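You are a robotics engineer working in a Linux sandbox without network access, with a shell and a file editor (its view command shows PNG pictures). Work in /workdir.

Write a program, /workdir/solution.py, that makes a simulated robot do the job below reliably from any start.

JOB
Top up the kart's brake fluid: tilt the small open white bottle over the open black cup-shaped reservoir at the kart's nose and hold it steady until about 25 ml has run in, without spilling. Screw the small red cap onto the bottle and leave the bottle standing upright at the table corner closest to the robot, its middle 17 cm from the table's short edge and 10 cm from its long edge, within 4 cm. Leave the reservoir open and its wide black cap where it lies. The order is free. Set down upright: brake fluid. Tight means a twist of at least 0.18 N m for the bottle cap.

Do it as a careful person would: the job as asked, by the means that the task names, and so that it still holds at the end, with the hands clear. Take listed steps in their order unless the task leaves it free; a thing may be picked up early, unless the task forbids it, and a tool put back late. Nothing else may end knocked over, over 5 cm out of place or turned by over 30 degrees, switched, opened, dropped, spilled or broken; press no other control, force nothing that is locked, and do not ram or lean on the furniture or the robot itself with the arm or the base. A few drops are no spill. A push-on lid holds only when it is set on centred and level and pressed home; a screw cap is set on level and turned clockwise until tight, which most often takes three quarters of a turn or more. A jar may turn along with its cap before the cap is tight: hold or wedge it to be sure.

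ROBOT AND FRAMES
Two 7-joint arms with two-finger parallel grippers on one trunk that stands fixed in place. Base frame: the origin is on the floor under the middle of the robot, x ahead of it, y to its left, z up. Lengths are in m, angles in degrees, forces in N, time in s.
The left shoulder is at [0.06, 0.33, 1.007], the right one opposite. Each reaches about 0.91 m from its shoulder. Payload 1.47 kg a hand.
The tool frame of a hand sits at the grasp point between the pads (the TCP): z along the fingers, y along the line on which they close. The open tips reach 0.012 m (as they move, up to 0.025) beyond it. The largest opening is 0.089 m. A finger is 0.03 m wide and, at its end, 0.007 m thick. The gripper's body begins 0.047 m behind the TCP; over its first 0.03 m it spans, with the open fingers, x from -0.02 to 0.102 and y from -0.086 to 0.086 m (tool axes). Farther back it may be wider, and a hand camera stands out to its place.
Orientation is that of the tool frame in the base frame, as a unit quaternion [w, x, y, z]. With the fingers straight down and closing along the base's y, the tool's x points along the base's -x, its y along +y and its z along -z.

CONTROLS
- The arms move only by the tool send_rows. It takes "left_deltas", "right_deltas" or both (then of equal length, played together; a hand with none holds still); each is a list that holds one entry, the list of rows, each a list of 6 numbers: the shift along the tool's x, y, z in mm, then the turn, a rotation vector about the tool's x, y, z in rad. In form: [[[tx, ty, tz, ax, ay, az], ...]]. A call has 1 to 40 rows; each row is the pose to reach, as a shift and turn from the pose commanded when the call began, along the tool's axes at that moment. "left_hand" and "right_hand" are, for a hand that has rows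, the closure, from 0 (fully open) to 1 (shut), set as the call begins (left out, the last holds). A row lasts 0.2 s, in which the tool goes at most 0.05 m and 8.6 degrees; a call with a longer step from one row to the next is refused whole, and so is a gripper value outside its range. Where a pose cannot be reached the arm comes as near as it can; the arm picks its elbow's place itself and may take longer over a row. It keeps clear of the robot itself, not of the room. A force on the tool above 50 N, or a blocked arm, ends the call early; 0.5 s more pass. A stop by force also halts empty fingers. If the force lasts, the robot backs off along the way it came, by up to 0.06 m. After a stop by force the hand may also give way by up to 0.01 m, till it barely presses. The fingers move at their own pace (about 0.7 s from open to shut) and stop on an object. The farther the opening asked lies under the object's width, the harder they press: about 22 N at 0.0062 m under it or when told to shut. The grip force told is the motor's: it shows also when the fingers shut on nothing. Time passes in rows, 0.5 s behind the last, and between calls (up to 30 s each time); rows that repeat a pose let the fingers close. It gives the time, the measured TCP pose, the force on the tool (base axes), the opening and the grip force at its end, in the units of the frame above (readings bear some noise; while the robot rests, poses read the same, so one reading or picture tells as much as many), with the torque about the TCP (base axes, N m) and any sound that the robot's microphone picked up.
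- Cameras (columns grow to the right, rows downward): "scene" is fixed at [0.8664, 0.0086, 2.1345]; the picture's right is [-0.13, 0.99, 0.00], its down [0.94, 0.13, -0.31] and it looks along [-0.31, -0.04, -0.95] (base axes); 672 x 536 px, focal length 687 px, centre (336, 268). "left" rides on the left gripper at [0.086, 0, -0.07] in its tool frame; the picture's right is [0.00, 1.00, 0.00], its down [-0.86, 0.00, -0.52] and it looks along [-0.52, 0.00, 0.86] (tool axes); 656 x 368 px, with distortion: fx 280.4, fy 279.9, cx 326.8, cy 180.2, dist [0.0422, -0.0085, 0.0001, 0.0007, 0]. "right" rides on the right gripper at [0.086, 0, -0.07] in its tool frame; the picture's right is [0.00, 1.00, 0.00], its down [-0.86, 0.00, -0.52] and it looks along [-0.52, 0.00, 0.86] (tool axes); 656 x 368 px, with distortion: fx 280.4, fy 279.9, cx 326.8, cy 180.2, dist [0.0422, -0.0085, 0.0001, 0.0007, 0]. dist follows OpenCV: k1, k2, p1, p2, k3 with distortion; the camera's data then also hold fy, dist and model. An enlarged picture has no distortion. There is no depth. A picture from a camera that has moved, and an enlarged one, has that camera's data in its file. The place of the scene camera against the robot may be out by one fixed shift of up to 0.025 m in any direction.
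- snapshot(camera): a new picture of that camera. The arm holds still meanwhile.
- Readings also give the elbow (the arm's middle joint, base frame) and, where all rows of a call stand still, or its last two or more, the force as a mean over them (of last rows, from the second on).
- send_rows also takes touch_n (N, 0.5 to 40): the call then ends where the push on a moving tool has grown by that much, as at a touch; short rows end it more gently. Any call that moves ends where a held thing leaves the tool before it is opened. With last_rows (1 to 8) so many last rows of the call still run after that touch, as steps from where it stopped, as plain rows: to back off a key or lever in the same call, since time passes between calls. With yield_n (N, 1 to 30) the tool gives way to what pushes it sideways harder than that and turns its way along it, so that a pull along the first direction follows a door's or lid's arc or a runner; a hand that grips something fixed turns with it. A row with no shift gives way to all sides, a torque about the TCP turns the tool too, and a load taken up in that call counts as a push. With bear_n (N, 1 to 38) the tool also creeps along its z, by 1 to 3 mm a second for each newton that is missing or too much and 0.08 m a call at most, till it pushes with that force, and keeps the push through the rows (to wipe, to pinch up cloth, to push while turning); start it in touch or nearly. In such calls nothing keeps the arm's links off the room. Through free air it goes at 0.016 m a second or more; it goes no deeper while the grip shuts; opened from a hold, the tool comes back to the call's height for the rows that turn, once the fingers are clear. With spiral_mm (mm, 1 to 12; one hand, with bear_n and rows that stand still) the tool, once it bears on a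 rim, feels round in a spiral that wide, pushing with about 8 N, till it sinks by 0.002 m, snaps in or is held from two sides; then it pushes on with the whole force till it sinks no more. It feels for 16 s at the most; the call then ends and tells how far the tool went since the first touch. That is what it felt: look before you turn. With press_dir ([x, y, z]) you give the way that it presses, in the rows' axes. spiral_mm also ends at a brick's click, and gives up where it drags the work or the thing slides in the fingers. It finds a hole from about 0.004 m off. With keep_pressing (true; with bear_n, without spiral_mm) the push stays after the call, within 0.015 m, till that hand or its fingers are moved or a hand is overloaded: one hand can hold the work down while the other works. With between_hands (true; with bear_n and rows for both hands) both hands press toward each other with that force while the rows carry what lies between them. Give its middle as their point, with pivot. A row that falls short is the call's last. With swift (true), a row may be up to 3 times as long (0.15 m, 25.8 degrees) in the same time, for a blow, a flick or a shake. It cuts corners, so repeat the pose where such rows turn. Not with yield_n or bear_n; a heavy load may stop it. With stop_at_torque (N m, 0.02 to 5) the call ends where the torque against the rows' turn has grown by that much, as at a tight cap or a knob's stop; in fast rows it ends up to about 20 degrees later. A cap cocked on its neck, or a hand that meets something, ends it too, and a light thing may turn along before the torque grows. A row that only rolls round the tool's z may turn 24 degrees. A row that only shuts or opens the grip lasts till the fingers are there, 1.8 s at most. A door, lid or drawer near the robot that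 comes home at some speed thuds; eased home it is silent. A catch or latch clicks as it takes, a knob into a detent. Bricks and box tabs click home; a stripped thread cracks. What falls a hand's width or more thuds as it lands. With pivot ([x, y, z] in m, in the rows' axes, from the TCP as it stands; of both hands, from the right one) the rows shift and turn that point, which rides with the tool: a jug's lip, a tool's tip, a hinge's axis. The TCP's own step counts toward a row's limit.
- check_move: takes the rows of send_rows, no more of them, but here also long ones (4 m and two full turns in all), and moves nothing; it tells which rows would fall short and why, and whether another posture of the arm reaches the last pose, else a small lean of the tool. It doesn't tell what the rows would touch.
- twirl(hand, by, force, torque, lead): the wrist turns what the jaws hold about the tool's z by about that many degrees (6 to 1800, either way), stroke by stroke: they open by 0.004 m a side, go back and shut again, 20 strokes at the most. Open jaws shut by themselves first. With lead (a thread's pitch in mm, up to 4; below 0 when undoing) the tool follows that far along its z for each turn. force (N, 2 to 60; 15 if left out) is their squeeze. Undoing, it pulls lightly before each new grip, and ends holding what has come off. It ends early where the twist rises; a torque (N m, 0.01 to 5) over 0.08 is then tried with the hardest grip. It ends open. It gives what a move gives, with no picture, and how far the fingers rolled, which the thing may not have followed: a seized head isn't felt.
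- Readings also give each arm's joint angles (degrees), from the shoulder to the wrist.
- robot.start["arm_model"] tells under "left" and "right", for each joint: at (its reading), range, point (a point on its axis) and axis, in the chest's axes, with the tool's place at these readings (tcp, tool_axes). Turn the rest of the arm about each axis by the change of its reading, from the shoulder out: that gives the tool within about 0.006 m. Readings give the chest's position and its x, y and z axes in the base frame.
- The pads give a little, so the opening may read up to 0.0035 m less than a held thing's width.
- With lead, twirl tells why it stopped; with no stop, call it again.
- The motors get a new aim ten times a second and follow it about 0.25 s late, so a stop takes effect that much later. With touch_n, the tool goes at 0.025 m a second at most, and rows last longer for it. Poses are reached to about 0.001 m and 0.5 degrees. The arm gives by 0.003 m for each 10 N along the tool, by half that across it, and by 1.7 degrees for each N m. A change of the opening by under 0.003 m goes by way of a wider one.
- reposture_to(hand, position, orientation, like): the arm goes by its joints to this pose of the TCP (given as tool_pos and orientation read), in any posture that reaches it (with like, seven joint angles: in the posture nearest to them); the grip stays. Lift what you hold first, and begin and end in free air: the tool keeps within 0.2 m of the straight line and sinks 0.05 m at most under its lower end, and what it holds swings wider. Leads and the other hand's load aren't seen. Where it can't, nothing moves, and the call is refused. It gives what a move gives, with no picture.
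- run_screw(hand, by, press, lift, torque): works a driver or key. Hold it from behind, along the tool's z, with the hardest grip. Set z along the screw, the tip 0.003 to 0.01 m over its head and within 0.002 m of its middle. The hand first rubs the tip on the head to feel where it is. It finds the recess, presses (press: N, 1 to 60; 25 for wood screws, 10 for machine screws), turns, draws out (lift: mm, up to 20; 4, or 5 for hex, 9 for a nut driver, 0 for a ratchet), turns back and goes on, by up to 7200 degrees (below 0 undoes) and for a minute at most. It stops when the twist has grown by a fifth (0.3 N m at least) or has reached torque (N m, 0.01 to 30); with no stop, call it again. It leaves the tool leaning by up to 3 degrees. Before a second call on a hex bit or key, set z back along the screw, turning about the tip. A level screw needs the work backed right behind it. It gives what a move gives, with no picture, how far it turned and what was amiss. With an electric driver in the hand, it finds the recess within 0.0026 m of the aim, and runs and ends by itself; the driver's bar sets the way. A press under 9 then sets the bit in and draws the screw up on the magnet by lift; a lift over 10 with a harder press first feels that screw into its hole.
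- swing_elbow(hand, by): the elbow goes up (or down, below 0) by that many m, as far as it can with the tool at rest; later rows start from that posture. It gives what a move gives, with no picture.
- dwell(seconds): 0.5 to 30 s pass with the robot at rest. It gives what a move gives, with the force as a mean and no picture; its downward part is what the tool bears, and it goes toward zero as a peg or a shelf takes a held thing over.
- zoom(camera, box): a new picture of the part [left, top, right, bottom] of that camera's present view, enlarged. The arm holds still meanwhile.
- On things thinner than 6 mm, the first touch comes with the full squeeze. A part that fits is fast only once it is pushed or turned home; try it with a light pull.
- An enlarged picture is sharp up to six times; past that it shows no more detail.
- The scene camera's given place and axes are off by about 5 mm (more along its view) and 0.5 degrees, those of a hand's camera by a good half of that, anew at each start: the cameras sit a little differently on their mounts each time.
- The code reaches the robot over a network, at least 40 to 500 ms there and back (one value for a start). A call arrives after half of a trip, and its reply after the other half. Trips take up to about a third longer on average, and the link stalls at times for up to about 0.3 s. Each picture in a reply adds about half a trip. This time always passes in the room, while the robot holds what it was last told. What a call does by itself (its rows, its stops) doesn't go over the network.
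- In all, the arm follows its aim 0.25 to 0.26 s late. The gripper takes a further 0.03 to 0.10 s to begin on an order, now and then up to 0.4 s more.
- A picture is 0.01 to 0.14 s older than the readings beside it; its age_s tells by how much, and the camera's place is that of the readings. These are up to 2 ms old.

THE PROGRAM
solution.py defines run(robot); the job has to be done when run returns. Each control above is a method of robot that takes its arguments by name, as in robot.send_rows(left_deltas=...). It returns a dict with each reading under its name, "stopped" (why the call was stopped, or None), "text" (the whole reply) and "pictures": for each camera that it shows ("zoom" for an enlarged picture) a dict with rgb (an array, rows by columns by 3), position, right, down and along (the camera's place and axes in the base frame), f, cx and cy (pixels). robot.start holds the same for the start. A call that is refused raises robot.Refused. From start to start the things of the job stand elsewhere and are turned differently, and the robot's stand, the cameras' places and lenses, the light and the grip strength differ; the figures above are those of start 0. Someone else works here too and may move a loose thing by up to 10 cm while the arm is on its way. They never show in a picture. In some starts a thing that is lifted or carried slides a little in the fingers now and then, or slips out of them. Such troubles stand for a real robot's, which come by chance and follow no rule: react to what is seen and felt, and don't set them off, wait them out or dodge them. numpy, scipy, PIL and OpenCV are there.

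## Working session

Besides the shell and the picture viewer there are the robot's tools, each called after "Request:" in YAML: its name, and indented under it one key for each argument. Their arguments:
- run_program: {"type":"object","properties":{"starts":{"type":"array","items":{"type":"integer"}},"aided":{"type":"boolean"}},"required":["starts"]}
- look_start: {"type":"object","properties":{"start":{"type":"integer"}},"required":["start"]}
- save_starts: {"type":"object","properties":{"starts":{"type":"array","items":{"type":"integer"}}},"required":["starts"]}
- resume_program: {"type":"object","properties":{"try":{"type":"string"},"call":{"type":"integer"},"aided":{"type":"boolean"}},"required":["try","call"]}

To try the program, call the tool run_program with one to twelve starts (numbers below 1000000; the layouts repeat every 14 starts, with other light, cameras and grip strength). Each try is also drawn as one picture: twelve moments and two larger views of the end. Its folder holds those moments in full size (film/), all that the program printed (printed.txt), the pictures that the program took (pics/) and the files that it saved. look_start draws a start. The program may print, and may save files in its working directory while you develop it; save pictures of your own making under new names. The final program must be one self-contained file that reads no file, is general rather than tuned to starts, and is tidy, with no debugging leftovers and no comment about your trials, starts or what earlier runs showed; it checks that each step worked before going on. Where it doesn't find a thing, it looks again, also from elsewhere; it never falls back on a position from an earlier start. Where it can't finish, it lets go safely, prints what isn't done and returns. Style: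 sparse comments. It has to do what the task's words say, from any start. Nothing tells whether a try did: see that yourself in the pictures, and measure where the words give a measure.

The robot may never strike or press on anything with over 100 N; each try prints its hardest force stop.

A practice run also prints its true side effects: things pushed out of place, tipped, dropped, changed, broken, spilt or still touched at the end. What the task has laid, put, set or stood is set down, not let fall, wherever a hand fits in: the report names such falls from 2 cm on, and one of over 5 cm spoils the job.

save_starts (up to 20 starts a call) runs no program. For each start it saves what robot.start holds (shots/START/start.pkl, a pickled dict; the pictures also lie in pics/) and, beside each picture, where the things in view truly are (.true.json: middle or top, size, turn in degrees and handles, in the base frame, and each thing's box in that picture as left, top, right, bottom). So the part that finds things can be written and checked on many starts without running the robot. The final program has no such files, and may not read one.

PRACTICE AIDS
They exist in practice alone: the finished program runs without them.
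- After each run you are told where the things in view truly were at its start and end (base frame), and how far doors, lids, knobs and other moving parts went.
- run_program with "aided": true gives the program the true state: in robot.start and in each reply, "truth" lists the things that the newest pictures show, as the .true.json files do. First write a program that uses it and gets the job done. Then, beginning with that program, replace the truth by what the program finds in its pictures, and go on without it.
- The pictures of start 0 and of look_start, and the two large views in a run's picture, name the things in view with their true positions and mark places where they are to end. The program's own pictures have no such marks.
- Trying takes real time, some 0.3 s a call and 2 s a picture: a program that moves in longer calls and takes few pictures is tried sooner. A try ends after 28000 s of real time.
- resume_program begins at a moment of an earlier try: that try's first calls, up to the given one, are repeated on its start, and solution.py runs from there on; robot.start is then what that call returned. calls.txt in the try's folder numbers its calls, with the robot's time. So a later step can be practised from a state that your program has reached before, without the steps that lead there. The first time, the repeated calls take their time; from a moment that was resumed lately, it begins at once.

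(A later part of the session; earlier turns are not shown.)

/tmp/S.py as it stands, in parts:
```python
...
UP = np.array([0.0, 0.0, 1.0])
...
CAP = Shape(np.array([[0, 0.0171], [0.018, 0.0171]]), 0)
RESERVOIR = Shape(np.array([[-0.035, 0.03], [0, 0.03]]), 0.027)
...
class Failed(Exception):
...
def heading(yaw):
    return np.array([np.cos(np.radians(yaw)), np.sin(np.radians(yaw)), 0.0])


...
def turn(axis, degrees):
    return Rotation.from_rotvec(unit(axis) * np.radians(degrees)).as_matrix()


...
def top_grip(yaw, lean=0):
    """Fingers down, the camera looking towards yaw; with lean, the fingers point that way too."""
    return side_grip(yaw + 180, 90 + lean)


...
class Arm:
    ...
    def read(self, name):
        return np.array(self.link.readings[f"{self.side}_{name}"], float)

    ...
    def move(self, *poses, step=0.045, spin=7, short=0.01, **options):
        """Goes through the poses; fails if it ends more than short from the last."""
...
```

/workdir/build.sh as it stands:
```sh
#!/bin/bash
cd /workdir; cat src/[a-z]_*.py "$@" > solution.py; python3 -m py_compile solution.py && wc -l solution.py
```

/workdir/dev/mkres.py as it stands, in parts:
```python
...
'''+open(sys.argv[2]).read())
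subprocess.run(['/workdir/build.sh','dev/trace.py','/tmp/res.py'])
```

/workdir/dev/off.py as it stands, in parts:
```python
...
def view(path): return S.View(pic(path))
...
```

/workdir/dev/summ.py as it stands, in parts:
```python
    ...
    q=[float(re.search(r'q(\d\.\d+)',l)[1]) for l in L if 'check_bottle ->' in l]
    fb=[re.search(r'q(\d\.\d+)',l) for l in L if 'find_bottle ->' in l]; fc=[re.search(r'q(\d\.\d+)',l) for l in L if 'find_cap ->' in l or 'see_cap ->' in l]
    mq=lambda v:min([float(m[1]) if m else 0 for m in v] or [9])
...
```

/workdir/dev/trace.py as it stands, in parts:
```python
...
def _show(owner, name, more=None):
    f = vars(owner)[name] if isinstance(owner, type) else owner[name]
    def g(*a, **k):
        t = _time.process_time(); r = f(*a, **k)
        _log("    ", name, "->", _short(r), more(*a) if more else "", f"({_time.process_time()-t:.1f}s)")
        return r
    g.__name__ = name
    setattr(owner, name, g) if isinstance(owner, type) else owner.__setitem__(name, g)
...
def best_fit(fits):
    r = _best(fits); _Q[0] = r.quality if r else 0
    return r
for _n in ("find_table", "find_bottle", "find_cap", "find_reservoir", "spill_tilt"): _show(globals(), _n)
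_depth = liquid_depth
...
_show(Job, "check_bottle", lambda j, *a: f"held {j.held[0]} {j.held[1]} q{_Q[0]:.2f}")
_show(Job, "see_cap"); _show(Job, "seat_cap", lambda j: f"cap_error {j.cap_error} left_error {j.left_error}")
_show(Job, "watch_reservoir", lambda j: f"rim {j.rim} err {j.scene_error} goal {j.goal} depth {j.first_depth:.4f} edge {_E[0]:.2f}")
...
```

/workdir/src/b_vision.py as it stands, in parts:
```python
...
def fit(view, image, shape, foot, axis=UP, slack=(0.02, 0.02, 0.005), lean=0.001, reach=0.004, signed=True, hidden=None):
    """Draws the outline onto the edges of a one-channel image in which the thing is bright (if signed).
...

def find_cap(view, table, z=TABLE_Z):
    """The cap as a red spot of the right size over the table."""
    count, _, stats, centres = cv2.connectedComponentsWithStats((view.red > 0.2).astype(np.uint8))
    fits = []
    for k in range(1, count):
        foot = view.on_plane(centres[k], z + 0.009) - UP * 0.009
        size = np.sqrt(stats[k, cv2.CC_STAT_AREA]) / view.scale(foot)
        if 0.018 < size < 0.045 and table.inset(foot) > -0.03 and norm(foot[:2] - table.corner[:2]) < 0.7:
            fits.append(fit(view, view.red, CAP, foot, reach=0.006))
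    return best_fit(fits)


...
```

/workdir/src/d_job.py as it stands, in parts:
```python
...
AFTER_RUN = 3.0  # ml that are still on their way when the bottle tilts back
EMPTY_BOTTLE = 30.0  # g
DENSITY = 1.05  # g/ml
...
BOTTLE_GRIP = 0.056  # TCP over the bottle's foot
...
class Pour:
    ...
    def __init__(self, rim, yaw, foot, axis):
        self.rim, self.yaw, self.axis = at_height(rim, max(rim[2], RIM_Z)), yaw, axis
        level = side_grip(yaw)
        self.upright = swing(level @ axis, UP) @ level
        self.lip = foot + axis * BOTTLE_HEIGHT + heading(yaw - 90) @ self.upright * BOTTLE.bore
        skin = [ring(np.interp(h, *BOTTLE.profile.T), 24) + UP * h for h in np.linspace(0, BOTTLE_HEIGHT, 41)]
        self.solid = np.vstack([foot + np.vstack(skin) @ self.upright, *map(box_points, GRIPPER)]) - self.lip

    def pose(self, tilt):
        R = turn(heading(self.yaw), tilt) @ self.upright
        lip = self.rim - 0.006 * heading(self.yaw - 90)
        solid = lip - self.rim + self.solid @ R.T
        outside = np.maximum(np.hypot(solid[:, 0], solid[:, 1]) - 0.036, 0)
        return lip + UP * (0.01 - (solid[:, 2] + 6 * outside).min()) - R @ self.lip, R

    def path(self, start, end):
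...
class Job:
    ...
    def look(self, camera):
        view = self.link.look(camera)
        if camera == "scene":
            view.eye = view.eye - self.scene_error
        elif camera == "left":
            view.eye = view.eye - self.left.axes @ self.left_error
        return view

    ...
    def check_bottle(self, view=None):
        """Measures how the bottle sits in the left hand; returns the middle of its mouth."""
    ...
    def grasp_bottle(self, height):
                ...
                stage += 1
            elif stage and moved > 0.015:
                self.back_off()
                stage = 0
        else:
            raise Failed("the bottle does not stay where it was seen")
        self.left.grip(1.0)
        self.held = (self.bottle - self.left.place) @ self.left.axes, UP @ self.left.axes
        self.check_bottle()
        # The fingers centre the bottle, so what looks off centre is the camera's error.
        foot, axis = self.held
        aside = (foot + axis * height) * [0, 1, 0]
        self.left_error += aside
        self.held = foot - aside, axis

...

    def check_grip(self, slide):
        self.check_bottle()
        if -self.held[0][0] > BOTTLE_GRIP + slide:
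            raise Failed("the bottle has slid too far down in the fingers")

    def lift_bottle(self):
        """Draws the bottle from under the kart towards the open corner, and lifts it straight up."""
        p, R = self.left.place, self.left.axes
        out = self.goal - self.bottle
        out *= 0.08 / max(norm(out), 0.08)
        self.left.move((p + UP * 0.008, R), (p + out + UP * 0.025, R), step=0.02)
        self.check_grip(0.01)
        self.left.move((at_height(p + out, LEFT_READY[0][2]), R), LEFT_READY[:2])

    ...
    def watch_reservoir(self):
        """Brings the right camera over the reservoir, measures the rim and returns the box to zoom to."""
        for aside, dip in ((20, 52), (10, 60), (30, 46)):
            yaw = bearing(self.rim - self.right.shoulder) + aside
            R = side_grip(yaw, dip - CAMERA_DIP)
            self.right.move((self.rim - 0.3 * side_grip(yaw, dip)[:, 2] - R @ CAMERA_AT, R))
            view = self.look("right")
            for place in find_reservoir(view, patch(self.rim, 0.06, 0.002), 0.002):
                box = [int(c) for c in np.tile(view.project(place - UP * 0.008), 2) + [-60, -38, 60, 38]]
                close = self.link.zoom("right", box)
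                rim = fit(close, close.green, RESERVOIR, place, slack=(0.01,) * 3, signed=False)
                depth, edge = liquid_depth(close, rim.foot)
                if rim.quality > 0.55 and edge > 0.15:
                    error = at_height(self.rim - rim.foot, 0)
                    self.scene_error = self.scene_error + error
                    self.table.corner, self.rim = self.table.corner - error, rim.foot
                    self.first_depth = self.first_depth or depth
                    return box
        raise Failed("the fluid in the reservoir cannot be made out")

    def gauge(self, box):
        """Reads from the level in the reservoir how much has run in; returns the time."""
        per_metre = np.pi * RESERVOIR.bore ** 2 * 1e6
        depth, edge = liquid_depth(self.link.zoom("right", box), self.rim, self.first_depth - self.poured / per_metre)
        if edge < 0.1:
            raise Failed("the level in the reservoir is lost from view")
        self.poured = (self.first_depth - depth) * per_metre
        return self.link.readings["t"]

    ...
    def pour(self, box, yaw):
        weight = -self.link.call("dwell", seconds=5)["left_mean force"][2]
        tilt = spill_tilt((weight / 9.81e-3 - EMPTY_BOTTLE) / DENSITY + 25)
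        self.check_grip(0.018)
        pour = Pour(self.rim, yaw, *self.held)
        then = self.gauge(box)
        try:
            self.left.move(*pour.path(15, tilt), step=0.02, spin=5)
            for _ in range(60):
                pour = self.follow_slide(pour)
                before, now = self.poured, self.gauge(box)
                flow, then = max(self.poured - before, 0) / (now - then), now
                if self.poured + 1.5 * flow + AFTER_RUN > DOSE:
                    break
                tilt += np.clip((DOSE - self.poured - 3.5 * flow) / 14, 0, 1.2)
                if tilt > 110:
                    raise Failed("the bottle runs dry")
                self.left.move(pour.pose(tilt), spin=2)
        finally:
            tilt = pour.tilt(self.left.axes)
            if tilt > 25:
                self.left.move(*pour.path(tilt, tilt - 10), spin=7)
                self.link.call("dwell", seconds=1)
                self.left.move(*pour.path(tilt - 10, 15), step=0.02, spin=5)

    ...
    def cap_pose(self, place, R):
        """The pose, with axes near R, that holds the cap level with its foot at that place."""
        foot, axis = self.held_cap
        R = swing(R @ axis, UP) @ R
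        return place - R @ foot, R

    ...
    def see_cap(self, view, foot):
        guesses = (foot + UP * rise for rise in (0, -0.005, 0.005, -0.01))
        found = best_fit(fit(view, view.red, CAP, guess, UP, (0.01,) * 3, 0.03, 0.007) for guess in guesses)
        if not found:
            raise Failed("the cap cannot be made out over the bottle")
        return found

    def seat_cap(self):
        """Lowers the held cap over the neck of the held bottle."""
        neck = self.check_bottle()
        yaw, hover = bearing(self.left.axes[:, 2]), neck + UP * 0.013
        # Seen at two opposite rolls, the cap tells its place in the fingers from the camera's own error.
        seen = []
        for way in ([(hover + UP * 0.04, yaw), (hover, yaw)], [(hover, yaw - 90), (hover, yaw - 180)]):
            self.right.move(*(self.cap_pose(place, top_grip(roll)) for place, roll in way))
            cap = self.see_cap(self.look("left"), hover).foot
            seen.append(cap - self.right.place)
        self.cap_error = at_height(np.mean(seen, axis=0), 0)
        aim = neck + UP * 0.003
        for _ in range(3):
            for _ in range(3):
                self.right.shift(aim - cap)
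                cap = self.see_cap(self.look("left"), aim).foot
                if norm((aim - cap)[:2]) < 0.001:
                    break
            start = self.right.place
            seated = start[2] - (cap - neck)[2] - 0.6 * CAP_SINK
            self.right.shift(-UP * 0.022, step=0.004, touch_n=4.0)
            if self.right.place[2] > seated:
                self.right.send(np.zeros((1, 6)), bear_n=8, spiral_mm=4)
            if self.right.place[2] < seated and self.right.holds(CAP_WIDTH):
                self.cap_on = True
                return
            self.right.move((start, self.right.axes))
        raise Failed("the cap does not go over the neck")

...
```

```bash
cd /workdir && python3 - <<'E'
s=open('src/d_job.py').read()
def rep(a,b):
    global s
    assert s.count(a)==1,(s.count(a),a)
    s=s.replace(a,b)
rep('''    def pose(self, tilt):
        R = turn(heading(self.yaw), tilt) @ self.upright
        lip = self.rim - 0.006 * heading(self.yaw - 90)
        solid = lip - self.rim + self.solid @ R.T
        outside = np.maximum(np.hypot(solid[:, 0], solid[:, 1]) - 0.036, 0)
        return lip + UP * (0.01 - (solid[:, 2] + 6 * outside).min()) - R @ self.lip, R
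''','''        self.aim = -0.007 * heading(yaw) - 0.006 * heading(yaw - 90)
        if self.height(80) > 0.045:
            raise Failed("the bottle has slid too far in the fingers to pour from")

    def axes(self, tilt):
        return turn(heading(self.yaw), tilt) @ self.upright

    def height(self, tilt):
        x, y, z = (self.aim + self.solid @ self.axes(tilt).T).T
        return 0.01 - (z + 6 * np.maximum(np.hypot(x, y) - 0.036, 0)).min()

    def pose(self, tilt):
        R = self.axes(tilt)
        return self.rim + self.aim + UP * self.height(tilt) - R @ self.lip, R
''')
rep("- self.lip\n\n        self.aim","- self.lip\n        self.aim")
rep('''    def check_grip(self, slide):
        self.check_bottle()
        if -self.held[0][0] > BOTTLE_GRIP + slide:
            raise Failed("the bottle has slid too far down in the fingers")

''','')
rep('''        self.check_grip(0.01)
''','''        self.check_bottle()
        if -self.held[0][0] > BOTTLE_GRIP + 0.008:
            raise Failed("the bottle has slid down in the fingers")
''')
rep("        self.check_grip(0.018)\n","        self.check_bottle()\n")
rep('''                    self.first_depth = self.first_depth or depth
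''','''                    self.first_depth = self.first_depth or depth
                    self.poured = (self.first_depth - depth) * ML_PER_METRE
''')
rep('''        per_metre = np.pi * RESERVOIR.bore ** 2 * 1e6
''','')
s=s.replace("per_metre","ML_PER_METRE")
rep("EMPTY_BOTTLE = 30.0","ML_PER_METRE = np.pi * RESERVOIR.bore ** 2 * 1e6  # of level in the reservoir\nEMPTY_BOTTLE = 30.0")
rep('''        guesses = (foot + UP * rise for rise in (0, -0.005, 0.005, -0.01))
        found = best_fit(fit(view, view.red, CAP, guess, UP, (0.01,) * 3, 0.03, 0.007) for guess in guesses)
        if not found:
            raise Failed("the cap cannot be made out over the bottle")
        return found
''','''        found = fit_cap(view, foot)
        if not found:
            raise Failed("the cap cannot be made out over the bottle")
        return found

    def show_cap(self, place, R):
        """Holds the cap at that height in the left camera's view; returns where its foot is seen."""
        for _ in range(4):
            self.right.move(self.cap_pose(place, R))
            cap = fit_cap(self.look("left"), place)
            # A cap that has slid up in the fingers is above the picture.
            rise = (cap.foot - place)[2] if cap else 0.005
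            if abs(rise) < 0.003:
                return cap.foot
            foot, axis = self.held_cap
            self.held_cap = foot + axis * rise, axis
        raise Failed("the cap does not come into view over the bottle")
''')
rep('''        for way in ([(hover + UP * 0.04, yaw), (hover, yaw)], [(hover, yaw - 90), (hover, yaw - 180)]):
            self.right.move(*(self.cap_pose(place, top_grip(roll)) for place, roll in way))
            cap = self.see_cap(self.look("left"), hover).foot
''','''        for via, roll in (((hover + UP * 0.04, top_grip(yaw)), 0), ((hover, top_grip(yaw - 90)), 180)):
            self.right.move(self.cap_pose(*via))
            cap = self.show_cap(hover, top_grip(yaw - roll))
''')
rep("neck + UP * 0.013","neck + UP * 0.011")
open('src/d_job.py','w').write(s)
s=open('src/b_vision.py').read()
rep('''def find_cap(view''','''def fit_cap(view, foot):
    guesses = (foot + UP * rise for rise in (0, -0.005, 0.005, -0.01))
    return best_fit(fit(view, view.red, CAP, guess, UP, (0.01,) * 3, 0.03, 0.007) for guess in guesses)


def find_cap(view''')
open('src/b_vision.py','w').write(s)
s=open('dev/trace.py').read()
rep('_show(Job, "see_cap"); ','')
rep('"find_cap", ','"find_cap", "fit_cap", ')
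open('dev/trace.py','w').write(s)
s=open('dev/summ.py').read()
rep("'see_cap ->' in l","'see_cap ->' in l or 'fit_cap ->' in l")
open('dev/summ.py','w').write(s)
E
./build.sh dev/trace.py; sed -n '/^class Pour/,/^class Job/p' src/d_job.py
```

```text
1135 solution.py
class Pour:
    """Hand poses that keep the bottle's lip over the reservoir, as low as clears it."""

    def __init__(self, rim, yaw, foot, axis):
        self.rim, self.yaw, self.axis = at_height(rim, max(rim[2], RIM_Z)), yaw, axis
        level = side_grip(yaw)
        self.upright = swing(level @ axis, UP) @ level
        self.lip = foot + axis * BOTTLE_HEIGHT + heading(yaw - 90) @ self.upright * BOTTLE.bore
        skin = [ring(np.interp(h, *BOTTLE.profile.T), 24) + UP * h for h in np.linspace(0, BOTTLE_HEIGHT, 41)]
        self.solid = np.vstack([foot + np.vstack(skin) @ self.upright, *map(box_points, GRIPPER)]) - self.lip
        self.aim = -0.007 * heading(yaw) - 0.006 * heading(yaw - 90)
        if self.height(80) > 0.045:
            raise Failed("the bottle has slid too far in the fingers to pour from")

    def axes(self, tilt):
        return turn(heading(self.yaw), tilt) @ self.upright

    def height(self, tilt):
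        x, y, z = (self.aim + self.solid @ self.axes(tilt).T).T
        return 0.01 - (z + 6 * np.maximum(np.hypot(x, y) - 0.036, 0)).min()

    def pose(self, tilt):
        R = self.axes(tilt)
        return self.rim + self.aim + UP * self.height(tilt) - R @ self.lip, R

    def path(self, start, end):
        return [self.pose(a) for a in np.linspace(start, end, int(abs(end - start) / 3) + 2)[1:]]

    def tilt(self, R):
        return angle(R @ self.axis, UP)


class Job:
```

Request:
run_program:
  starts: [2001,2003,2008,2012,2013,2014,2015,2016,2017,2018,2019,2020]

```text
start 2001: the program ran to its end; ended at 279 s after 170 calls; force stops 0; side effects: none; picture: runs/024_start2001/film.png
truly, at the start (base frame, m): brake fluid bottle middle [0.588, -0.126, 0.98], turned -14.0 degrees; brake fluid reservoir middle [0.63, 0.155, 1.152], turned -45.0 degrees; build table front strip top [0.651, -0.368, 0.92], turned -45.0 degrees; near front hub middle [0.708, -0.222, 1.09], turned to -0.0 degrees (shut 0.0, open 360.0)
truly, at the end (base frame, m): brake fluid bottle middle [0.475, -0.196, 0.98], turned -28.0 degrees; brake fluid reservoir middle [0.63, 0.155, 1.152], turned -45.0 degrees; build table front strip top [0.651, -0.368, 0.92], turned -45.0 degrees; bottle cap middle [0.475, -0.196, 1.034], turned -177.0 degrees; near front hub middle [0.708, -0.222, 1.09], turned to -0.0 degrees (shut 0.0, open 360.0); near tie rod middle [0.701, -0.05, 1.074], turned to -0.0 degrees (shut -20.0, open 20.0); near front spindle middle [0.726, -0.157, 1.076], turned to -0.0 degrees (shut -27.0, open 27.0); brake pedal middle [0.787, -0.002, 1.12], turned to -0.0 degrees (shut 0.0, open 14.0)
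truly, parts that move: near front hub turns from 0 (shut) to 360 (open) degrees: -0 at the start, -0 to -0 on the way, -0 at the end; near front spindle turns from -27 (shut) to 27 (open) degrees: -0 at the start, -0 to -0 on the way, -0 at the end; near tie rod turns from -20 (shut) to 20 (open) degrees: -0 at the start, -0 to -0 on the way, -0 at the end; brake pedal turns from 0 (shut) to 14 (open) degrees: -0 at the start, -0 to -0 on the way, -0 at the end; throttle pedal turns from 0 (shut) to 14 (open) degrees: -0 at the start, -0 to -0 on the way, -0 at the end; far tie rod turns from -20 (shut) to 20 (open) degrees: -0 at the start, -0 to -0 on the way, -0 at the end
top_up: the bottle has slid too far in the fingers to pour from
Done: 22 ml have run in.

start 2003: the program ran to its end; ended at 249 s after 137 calls; force stops 0; side effects: none; picture: runs/024_start2003/film.png
truly, at the start (base frame, m): brake fluid bottle middle [0.601, -0.116, 0.98], turned 147.0 degrees; brake fluid reservoir middle [0.63, 0.155, 1.152], turned -45.0 degrees; build table front strip top [0.651, -0.368, 0.92], turned -45.0 degrees; near front hub middle [0.708, -0.222, 1.09], turned to -0.0 degrees (shut 0.0, open 360.0)
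truly, at the end (base frame, m): brake fluid bottle middle [0.477, -0.191, 0.98], turned 124.0 degrees; brake fluid reservoir middle [0.63, 0.155, 1.152], turned -45.0 degrees; build table front strip top [0.651, -0.368, 0.92], turned -45.0 degrees; bottle cap middle [0.477, -0.191, 1.034], turned -180.0 degrees; near front hub middle [0.708, -0.222, 1.09], turned to -0.0 degrees (shut 0.0, open 360.0); near tie rod middle [0.701, -0.05, 1.074], turned to -0.0 degrees (shut -20.0, open 20.0); near front spindle middle [0.726, -0.157, 1.076], turned to -0.0 degrees (shut -27.0, open 27.0); brake pedal middle [0.787, -0.002, 1.12], turned to -0.0 degrees (shut 0.0, open 14.0)
truly, parts that move: near front hub turns from 0 (shut) to 360 (open) degrees: -0 at the start, -0 to -0 on the way, -0 at the end; near front spindle turns from -27 (shut) to 27 (open) degrees: -0 at the start, -0 to -0 on the way, -0 at the end; near tie rod turns from -20 (shut) to 20 (open) degrees: -0 at the start, -0 to -0 on the way, -0 at the end; brake pedal turns from 0 (shut) to 14 (open) degrees: -0 at the start, -0 to -0 on the way, -0 at the end; throttle pedal turns from 0 (shut) to 14 (open) degrees: -0 at the start, -0 to -0 on the way, -0 at the end; far tie rod turns from -20 (shut) to 20 (open) degrees: -0 at the start, -0 to -0 on the way, -0 at the end
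Done: 26 ml have run in.

start 2008: the program ran to its end; ended at 189 s after 140 calls; force stops 0; side effects: none; picture: runs/024_start2008/film.png
truly, at the start (base frame, m): brake fluid bottle middle [0.545, -0.117, 0.98], turned 78.0 degrees; brake fluid reservoir middle [0.665, 0.12, 1.152], turned -45.0 degrees; build table front strip top [0.686, -0.403, 0.92], turned -45.0 degrees; near front hub middle [0.744, -0.258, 1.09], turned to -0.0 degrees (shut 0.0, open 360.0)
truly, at the end (base frame, m): brake fluid bottle middle [0.503, -0.233, 0.98], turned 75.0 degrees; brake fluid reservoir middle [0.665, 0.12, 1.152], turned -45.0 degrees; build table front strip top [0.686, -0.403, 0.92], turned -45.0 degrees; bottle cap middle [0.503, -0.233, 1.034], turned -165.0 degrees; near front hub middle [0.744, -0.258, 1.09], turned to -0.0 degrees (shut 0.0, open 360.0); near tie rod middle [0.736, -0.086, 1.074], turned to -0.0 degrees (shut -20.0, open 20.0); near front spindle middle [0.761, -0.192, 1.076], turned to -0.0 degrees (shut -27.0, open 27.0); brake pedal middle [0.822, -0.037, 1.12], turned to -0.0 degrees (shut 0.0, open 14.0)
truly, parts that move: near front hub turns from 0 (shut) to 360 (open) degrees: -0 at the start, -0 to -0 on the way, -0 at the end; near front spindle turns from -27 (shut) to 27 (open) degrees: -0 at the start, -0 to -0 on the way, -0 at the end; near tie rod turns from -20 (shut) to 20 (open) degrees: -0 at the start, -0 to -0 on the way, -0 at the end; brake pedal turns from 0 (shut) to 14 (open) degrees: -0 at the start, -0 to -0 on the way, -0 at the end; throttle pedal turns from 0 (shut) to 14 (open) degrees: -0 at the start, -0 to -0 on the way, -0 at the end; far tie rod turns from -20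 (shut) to 20 (open) degrees: -0 at the start, -0 to -0 on the way, -0 at the end
Done: 26 ml have run in.

start 2012: the program ran to its end; ended at 193 s after 145 calls; force stops 0; side effects: none; picture: runs/024_start2012/film.png
truly, at the start (base frame, m): brake fluid bottle middle [0.45, -0.154, 0.98], turned 29.0 degrees; brake fluid reservoir middle [0.63, 0.084, 1.152], turned -45.0 degrees; build table front strip top [0.651, -0.438, 0.92], turned -45.0 degrees; near front hub middle [0.708, -0.293, 1.09], turned to -0.0 degrees (shut 0.0, open 360.0); near front spindle middle [0.726, -0.228, 1.076], turned to -0.0 degrees (shut -27.0, open 27.0)
truly, at the end (base frame, m): brake fluid bottle middle [0.471, -0.255, 0.98], turned 22.0 degrees; brake fluid reservoir middle [0.63, 0.084, 1.152], turned -45.0 degrees; build table front strip top [0.651, -0.438, 0.92], turned -45.0 degrees; bottle cap middle [0.471, -0.255, 1.034], turned -171.0 degrees; near front hub middle [0.708, -0.293, 1.09], turned to -0.0 degrees (shut 0.0, open 360.0); near front spindle middle [0.726, -0.228, 1.076], turned to -0.0 degrees (shut -27.0, open 27.0); near tie rod middle [0.701, -0.121, 1.074], turned to -0.0 degrees (shut -20.0, open 20.0); brake pedal middle [0.787, -0.072, 1.12], turned to -0.0 degrees (shut 0.0, open 14.0)
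truly, parts that move: near front hub turns from 0 (shut) to 360 (open) degrees: -0 at the start, -0 to -0 on the way, -0 at the end; near front spindle turns from -27 (shut) to 27 (open) degrees: -0 at the start, -0 to -0 on the way, -0 at the end; near tie rod turns from -20 (shut) to 20 (open) degrees: -0 at the start, -0 to -0 on the way, -0 at the end; brake pedal turns from 0 (shut) to 14 (open) degrees: -0 at the start, -0 to -0 on the way, -0 at the end; throttle pedal turns from 0 (shut) to 14 (open) degrees: -0 at the start, -0 to -0 on the way, -0 at the end; far tie rod turns from -20 (shut) to 20 (open) degrees: -0 at the start, -0 to -0 on the way, -0 at the end
Done: 26 ml have run in.

start 2013: the program ran to its end; ended at 191 s after 136 calls; force stops 0; side effects: none; picture: runs/024_start2013/film.png
truly, at the start (base frame, m): brake fluid bottle middle [0.451, -0.01, 0.98], turned -144.0 degrees; brake fluid reservoir middle [0.63, 0.155, 1.152], turned -45.0 degrees; build table front strip top [0.651, -0.368, 0.92], turned -45.0 degrees; near front hub middle [0.708, -0.222, 1.09], turned to -0.0 degrees (shut 0.0, open 360.0)
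truly, at the end (base frame, m): brake fluid bottle middle [0.466, -0.188, 0.98], turned -157.0 degrees; brake fluid reservoir middle [0.63, 0.155, 1.152], turned -45.0 degrees; build table front strip top [0.651, -0.368, 0.92], turned -45.0 degrees; bottle cap middle [0.466, -0.188, 1.034], turned -170.0 degrees; near front hub middle [0.708, -0.222, 1.09], turned to -0.0 degrees (shut 0.0, open 360.0); near tie rod middle [0.701, -0.05, 1.074], turned to -0.0 degrees (shut -20.0, open 20.0); near front spindle middle [0.726, -0.157, 1.076], turned to -0.0 degrees (shut -27.0, open 27.0); brake pedal middle [0.787, -0.002, 1.12], turned to -0.0 degrees (shut 0.0, open 14.0)
truly, parts that move: near front hub turns from 0 (shut) to 360 (open) degrees: -0 at the start, -0 to -0 on the way, -0 at the end; near front spindle turns from -27 (shut) to 27 (open) degrees: -0 at the start, -0 to -0 on the way, -0 at the end; near tie rod turns from -20 (shut) to 20 (open) degrees: -0 at the start, -0 to -0 on the way, -0 at the end; brake pedal turns from 0 (shut) to 14 (open) degrees: -0 at the start, -0 to -0 on the way, -0 at the end; throttle pedal turns from 0 (shut) to 14 (open) degrees: -0 at the start, -0 to -0 on the way, -0 at the end; far tie rod turns from -20 (shut) to 20 (open) degrees: -0 at the start, -0 to -0 on the way, -0 at the end
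Done: 24 ml have run in.

start 2014: the program ran to its end; ended at 232 s after 132 calls; force stops 0; side effects: none; picture: runs/024_start2014/film.png
truly, at the start (base frame, m): brake fluid bottle middle [0.479, -0.035, 0.98], turned -24.0 degrees; brake fluid reservoir middle [0.63, 0.155, 1.152], turned -45.0 degrees; build table front strip top [0.651, -0.368, 0.92], turned -45.0 degrees; near front hub middle [0.708, -0.222, 1.09], turned to -0.0 degrees (shut 0.0, open 360.0)
truly, at the end (base frame, m): brake fluid bottle middle [0.472, -0.2, 0.98], turned -33.0 degrees; brake fluid reservoir middle [0.63, 0.155, 1.152], turned -45.0 degrees; build table front strip top [0.651, -0.368, 0.92], turned -45.0 degrees; bottle cap middle [0.472, -0.2, 1.034], turned -168.0 degrees; near front hub middle [0.708, -0.222, 1.09], turned to -0.0 degrees (shut 0.0, open 360.0); near tie rod middle [0.701, -0.05, 1.074], turned to -0.0 degrees (shut -20.0, open 20.0); near front spindle middle [0.726, -0.157, 1.076], turned to -0.0 degrees (shut -27.0, open 27.0); brake pedal middle [0.787, -0.002, 1.12], turned to -0.0 degrees (shut 0.0, open 14.0)
truly, parts that move: near front hub turns from 0 (shut) to 360 (open) degrees: -0 at the start, -0 to -0 on the way, -0 at the end; near front spindle turns from -27 (shut) to 27 (open) degrees: -0 at the start, -0 to -0 on the way, -0 at the end; near tie rod turns from -20 (shut) to 20 (open) degrees: -0 at the start, -0 to -0 on the way, -0 at the end; brake pedal turns from 0 (shut) to 14 (open) degrees: -0 at the start, -0 to -0 on the way, -0 at the end; throttle pedal turns from 0 (shut) to 14 (open) degrees: -0 at the start, -0 to -0 on the way, -0 at the end; far tie rod turns from -20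 (shut) to 20 (open) degrees: -0 at the start, -0 to -0 on the way, -0 at the end
Done: 23 ml have run in.

start 2015: the program ran to its end; ended at 180 s after 130 calls; force stops 0; side effects: none; picture: runs/024_start2015/film.png
truly, at the start (base frame, m): brake fluid bottle middle [0.588, -0.126, 0.98], turned -14.0 degrees; brake fluid reservoir middle [0.63, 0.155, 1.152], turned -45.0 degrees; build table front strip top [0.651, -0.368, 0.92], turned -45.0 degrees; near front hub middle [0.708, -0.222, 1.09], turned to -0.0 degrees (shut 0.0, open 360.0)
truly, at the end (base frame, m): brake fluid bottle middle [0.475, -0.191, 0.98], turned -25.0 degrees; brake fluid reservoir middle [0.63, 0.155, 1.152], turned -45.0 degrees; build table front strip top [0.651, -0.368, 0.92], turned -45.0 degrees; bottle cap middle [0.475, -0.191, 1.034], turned -168.0 degrees; near front hub middle [0.708, -0.222, 1.09], turned to -0.0 degrees (shut 0.0, open 360.0); near tie rod middle [0.701, -0.05, 1.074], turned to -0.0 degrees (shut -20.0, open 20.0); near front spindle middle [0.726, -0.157, 1.076], turned to -0.0 degrees (shut -27.0, open 27.0); brake pedal middle [0.787, -0.002, 1.12], turned to -0.0 degrees (shut 0.0, open 14.0)
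truly, parts that move: near front hub turns from 0 (shut) to 360 (open) degrees: -0 at the start, -0 to -0 on the way, -0 at the end; near front spindle turns from -27 (shut) to 27 (open) degrees: -0 at the start, -0 to -0 on the way, -0 at the end; near tie rod turns from -20 (shut) to 20 (open) degrees: -0 at the start, -0 to -0 on the way, -0 at the end; brake pedal turns from 0 (shut) to 14 (open) degrees: -0 at the start, -0 to -0 on the way, -0 at the end; throttle pedal turns from 0 (shut) to 14 (open) degrees: -0 at the start, -0 to -0 on the way, -0 at the end; far tie rod turns from -20 (shut) to 20 (open) degrees: -0 at the start, -0 to -0 on the way, -0 at the end
Done: 25 ml have run in.

start 2016: the program ran to its end; ended at 194 s after 138 calls; force stops 0; side effects: none; picture: runs/024_start2016/film.png
truly, at the start (base frame, m): brake fluid bottle middle [0.556, -0.091, 0.98], turned 40.0 degrees; brake fluid reservoir middle [0.63, 0.226, 1.152], turned -45.0 degrees; build table front strip top [0.651, -0.297, 0.92], turned -45.0 degrees; bottle cap middle [0.53, 0.092, 0.929], turned -45.0 degrees; near front hub middle [0.708, -0.152, 1.09], turned to -0.0 degrees (shut 0.0, open 360.0)
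truly, at the end (base frame, m): brake fluid bottle middle [0.474, -0.123, 0.98], turned 30.0 degrees; brake fluid reservoir middle [0.63, 0.226, 1.152], turned -45.0 degrees; build table front strip top [0.651, -0.297, 0.92], turned -45.0 degrees; bottle cap middle [0.474, -0.123, 1.034], turned -172.0 degrees; near front hub middle [0.708, -0.152, 1.09], turned to -0.0 degrees (shut 0.0, open 360.0); near tie rod middle [0.701, 0.021, 1.074], turned to -0.0 degrees (shut -20.0, open 20.0); near front spindle middle [0.726, -0.086, 1.076], turned to -0.0 degrees (shut -27.0, open 27.0)
truly, parts that move: near front hub turns from 0 (shut) to 360 (open) degrees: -0 at the start, -0 to -0 on the way, -0 at the end; near tie rod turns from -20 (shut) to 20 (open) degrees: -0 at the start, -0 to -0 on the way, -0 at the end; near front spindle turns from -27 (shut) to 27 (open) degrees: -0 at the start, -0 to -0 on the way, -0 at the end; brake pedal turns from 0 (shut) to 14 (open) degrees: -0 at the start, -0 to -0 on the way, -0 at the end; throttle pedal turns from 0 (shut) to 14 (open) degrees: -0 at the start, -0 to -0 on the way, -0 at the end; far tie rod turns from -20 (shut) to 20 (open) degrees: -0 at the start, -0 to -0 on the way, -0 at the end
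Done: 26 ml have run in.

start 2017: the program ran to its end; ended at 243 s after 143 calls; force stops 0; side effects: none; picture: runs/024_start2017/film.png
truly, at the start (base frame, m): brake fluid bottle middle [0.601, -0.116, 0.98], turned 147.0 degrees; brake fluid reservoir middle [0.63, 0.155, 1.152], turned -45.0 degrees; build table front strip top [0.651, -0.368, 0.92], turned -45.0 degrees; near front hub middle [0.708, -0.222, 1.09], turned to -0.0 degrees (shut 0.0, open 360.0)
truly, at the end (base frame, m): brake fluid bottle middle [0.475, -0.197, 0.98], turned 133.0 degrees; brake fluid reservoir middle [0.63, 0.155, 1.152], turned -45.0 degrees; build table front strip top [0.651, -0.368, 0.92], turned -45.0 degrees; bottle cap middle [0.475, -0.197, 1.034], turned -169.0 degrees; near front hub middle [0.708, -0.222, 1.09], turned to -0.0 degrees (shut 0.0, open 360.0); near tie rod middle [0.701, -0.05, 1.074], turned to -0.0 degrees (shut -20.0, open 20.0); near front spindle middle [0.726, -0.157, 1.076], turned to -0.0 degrees (shut -27.0, open 27.0); brake pedal middle [0.787, -0.002, 1.12], turned to -0.0 degrees (shut 0.0, open 14.0)
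truly, parts that move: near front hub turns from 0 (shut) to 360 (open) degrees: -0 at the start, -0 to -0 on the way, -0 at the end; near front spindle turns from -27 (shut) to 27 (open) degrees: -0 at the start, -0 to -0 on the way, -0 at the end; near tie rod turns from -20 (shut) to 20 (open) degrees: -0 at the start, -0 to -0 on the way, -0 at the end; brake pedal turns from 0 (shut) to 14 (open) degrees: -0 at the start, -0 to -0 on the way, -0 at the end; throttle pedal turns from 0 (shut) to 14 (open) degrees: -0 at the start, -0 to -0 on the way, -0 at the end; far tie rod turns from -20 (shut) to 20 (open) degrees: -0 at the start, -0 to -0 on the way, -0 at the end
Done: 24 ml have run in.

start 2018: the program ran to its end; ended at 188 s after 138 calls; force stops 0; side effects: none; picture: runs/024_start2018/film.png
truly, at the start (base frame, m): brake fluid bottle middle [0.543, -0.141, 0.98], turned -16.0 degrees; brake fluid reservoir middle [0.595, 0.12, 1.152], turned -45.0 degrees; build table front strip top [0.615, -0.403, 0.92], turned -45.0 degrees; near front hub middle [0.673, -0.258, 1.09], turned to -0.0 degrees (shut 0.0, open 360.0); near front spindle middle [0.691, -0.192, 1.076], turned to -0.0 degrees (shut -27.0, open 27.0); near tie rod middle [0.665, -0.086, 1.074], turned to -0.0 degrees (shut -20.0, open 20.0)
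truly, at the end (base frame, m): brake fluid bottle middle [0.437, -0.223, 0.98], turned -33.0 degrees; brake fluid reservoir middle [0.595, 0.12, 1.152], turned -45.0 degrees; build table front strip top [0.615, -0.403, 0.92], turned -45.0 degrees; bottle cap middle [0.437, -0.223, 1.034], turned -173.0 degrees; near front hub middle [0.673, -0.258, 1.09], turned to -0.0 degrees (shut 0.0, open 360.0); near front spindle middle [0.691, -0.192, 1.076], turned to -0.0 degrees (shut -27.0, open 27.0); near tie rod middle [0.665, -0.086, 1.074], turned to -0.0 degrees (shut -20.0, open 20.0); brake pedal middle [0.751, -0.037, 1.12], turned to -0.0 degrees (shut 0.0, open 14.0)
truly, parts that move: near front hub turns from 0 (shut) to 360 (open) degrees: -0 at the start, -0 to -0 on the way, -0 at the end; near front spindle turns from -27 (shut) to 27 (open) degrees: -0 at the start, -0 to -0 on the way, -0 at the end; near tie rod turns from -20 (shut) to 20 (open) degrees: -0 at the start, -0 to -0 on the way, -0 at the end; brake pedal turns from 0 (shut) to 14 (open) degrees: -0 at the start, -0 to -0 on the way, -0 at the end; throttle pedal turns from 0 (shut) to 14 (open) degrees: -0 at the start, -0 to -0 on the way, -0 at the end; far tie rod turns from -20 (shut) to 20 (open) degrees: -0 at the start, -0 to -0 on the way, -0 at the end
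Done: 25 ml have run in.

start 2019: the program ran to its end; ended at 204 s after 146 calls; force stops 0; side effects: none; picture: runs/024_start2019/film.png
truly, at the start (base frame, m): brake fluid bottle middle [0.56, -0.12, 0.98], turned -113.0 degrees; brake fluid reservoir middle [0.595, 0.12, 1.152], turned -45.0 degrees; build table front strip top [0.615, -0.403, 0.92], turned -45.0 degrees; near front hub middle [0.673, -0.258, 1.09], turned to -0.0 degrees (shut 0.0, open 360.0); near front spindle middle [0.691, -0.192, 1.076], turned to -0.0 degrees (shut -27.0, open 27.0); near tie rod middle [0.665, -0.086, 1.074], turned to -0.0 degrees (shut -20.0, open 20.0)
truly, at the end (base frame, m): brake fluid bottle middle [0.445, -0.236, 0.98], turned -128.0 degrees; brake fluid reservoir middle [0.595, 0.12, 1.152], turned -45.0 degrees; build table front strip top [0.615, -0.403, 0.92], turned -45.0 degrees; bottle cap middle [0.445, -0.236, 1.034], turned -172.0 degrees; near front hub middle [0.673, -0.258, 1.09], turned to -0.0 degrees (shut 0.0, open 360.0); near front spindle middle [0.691, -0.192, 1.076], turned to -0.0 degrees (shut -27.0, open 27.0); near tie rod middle [0.665, -0.086, 1.074], turned to -0.0 degrees (shut -20.0, open 20.0); brake pedal middle [0.751, -0.037, 1.12], turned to -0.0 degrees (shut 0.0, open 14.0)
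truly, parts that move: near front hub turns from 0 (shut) to 360 (open) degrees: -0 at the start, -0 to -0 on the way, -0 at the end; near front spindle turns from -27 (shut) to 27 (open) degrees: -0 at the start, -0 to -0 on the way, -0 at the end; near tie rod turns from -20 (shut) to 20 (open) degrees: -0 at the start, -0 to -0 on the way, -0 at the end; brake pedal turns from 0 (shut) to 14 (open) degrees: -0 at the start, -0 to -0 on the way, -0 at the end; throttle pedal turns from 0 (shut) to 14 (open) degrees: -0 at the start, -0 to -0 on the way, -0 at the end; far tie rod turns from -20 (shut) to 20 (open) degrees: -0 at the start, -0 to -0 on the way, -0 at the end
Done: 25 ml have run in.

start 2020: the program ran to its end; ended at 251 s after 173 calls; force stops 0; side effects: none; picture: runs/024_start2020/film.png
truly, at the start (base frame, m): brake fluid bottle middle [0.571, -0.197, 0.98], turned -75.0 degrees; brake fluid reservoir middle [0.595, 0.12, 1.152], turned -45.0 degrees; build table front strip top [0.615, -0.403, 0.92], turned -45.0 degrees; near front hub middle [0.673, -0.258, 1.09], turned to -0.0 degrees (shut 0.0, open 360.0); near front spindle middle [0.691, -0.192, 1.076], turned to -0.0 degrees (shut -27.0, open 27.0); near tie rod middle [0.665, -0.086, 1.074], turned to -0.0 degrees (shut -20.0, open 20.0)
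truly, at the end (base frame, m): brake fluid bottle middle [0.446, -0.225, 0.98], turned -83.0 degrees; brake fluid reservoir middle [0.595, 0.12, 1.152], turned -45.0 degrees; build table front strip top [0.615, -0.403, 0.92], turned -45.0 degrees; bottle cap middle [0.446, -0.225, 1.034], turned -171.0 degrees; near front hub middle [0.673, -0.258, 1.09], turned to -0.0 degrees (shut 0.0, open 360.0); near front spindle middle [0.691, -0.192, 1.076], turned to -0.0 degrees (shut -27.0, open 27.0); near tie rod middle [0.665, -0.086, 1.074], turned to -0.0 degrees (shut -20.0, open 20.0); brake pedal middle [0.751, -0.037, 1.12], turned to -0.0 degrees (shut 0.0, open 14.0)
truly, parts that move: near front hub turns from 0 (shut) to 360 (open) degrees: -0 at the start, -0 to -0 on the way, -0 at the end; near front spindle turns from -27 (shut) to 27 (open) degrees: -0 at the start, -0 to -0 on the way, -0 at the end; near tie rod turns from -20 (shut) to 20 (open) degrees: -0 at the start, -0 to -0 on the way, -0 at the end; brake pedal turns from 0 (shut) to 14 (open) degrees: -0 at the start, -0 to -0 on the way, -0 at the end; throttle pedal turns from 0 (shut) to 14 (open) degrees: -0 at the start, -0 to -0 on the way, -0 at the end; far tie rod turns from -20 (shut) to 20 (open) degrees: -0 at the start, -0 to -0 on the way, -0 at the end
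top_up: the bottle has slid too far in the fingers to pour from
Done: 26 ml have run in.
```

```bash
cd /workdir && ls && cat build.sh && wc -l src/*.py && python3 dev/summ.py 024
```

```text
__pycache__
build.sh
dev
pics
runs
shots
solution.py
src
start0
view
#!/bin/bash
cd /workdir; cat src/[a-z]_*.py "$@" > solution.py; python3 -m py_compile solution.py && wc -l solution.py
   78 src/a_geom.py
  270 src/b_vision.py
  162 src/c_arm.py
  570 src/d_job.py
 1080 total
024_start2001 heldx -69..-52 z 3..8 pitch -8..-5 q 0.67 0.74 0.86 looks B10 K3 spiral 0 tw 0.32/0.32 F5 top_up: the bottle has slid too far in the fingers to pour from|Done: 22 ml have run in.
024_start2003 heldx -57..-52 z 4..7 pitch -5..-4 q 0.64 0.71 0.8 looks B7 K3 spiral 0 tw 0.31/0.31 F5 Done: 26 ml have run in.
024_start2008 heldx -67..-52 z 4..10 pitch -12..-5 q 0.64 0.79 0.76 looks B7 K3 spiral 0 tw 0.31/0.31 F6 Done: 26 ml have run in.
024_start2012 heldx -56..-52 z 6..8 pitch -6..-5 q 0.64 0.76 0.83 looks B7 K3 spiral 0 tw 0.32/0.32 F7 Done: 26 ml have run in.
024_start2013 heldx -54..-52 z 5..7 pitch -6..-5 q 0.64 0.77 0.81 looks B7 K3 spiral 1 tw 0.34/0.34 F5 Done: 24 ml have run in.
024_start2014 heldx -55..-51 z 5..6 pitch -6..-5 q 0.61 0.75 0.82 looks B7 K3 spiral 0 tw 0.32/0.32 F7 Done: 23 ml have run in.
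024_start2015 heldx -57..-52 z 6..8 pitch -5..-5 q 0.63 0.75 0.85 looks B7 K3 spiral 0 tw 0.32/0.32 F6 Done: 25 ml have run in.
024_start2016 heldx -58..-52 z 5..8 pitch -5..-5 q 0.62 0.72 0.84 looks B7 K3 spiral 0 tw 0.34/0.34 F6 Done: 26 ml have run in.
024_start2017 heldx -55..-52 z 5..8 pitch -5..-5 q 0.67 0.73 0.79 looks B7 K3 spiral 0 tw 0.32/0.32 F5 Done: 24 ml have run in.
024_start2018 heldx -56..-51 z 3..7 pitch -5..-5 q 0.62 0.82 0.81 looks B7 K3 spiral 0 tw 0.33/0.33 F6 Done: 25 ml have run in.
024_start2019 heldx -56..-51 z 5..7 pitch -5..-4 q 0.64 0.73 0.84 looks B7 K3 spiral 1 tw 0.31/0.31 F6 Done: 25 ml have run in.
024_start2020 heldx -66..-52 z 6..11 pitch -10..-5 q 0.67 0.72 0.79 looks B10 K3 spiral 0 tw 0.36/0.36 F8 top_up: the bottle has slid too far in the fingers to pour from|Done: 26 ml have run in.
```

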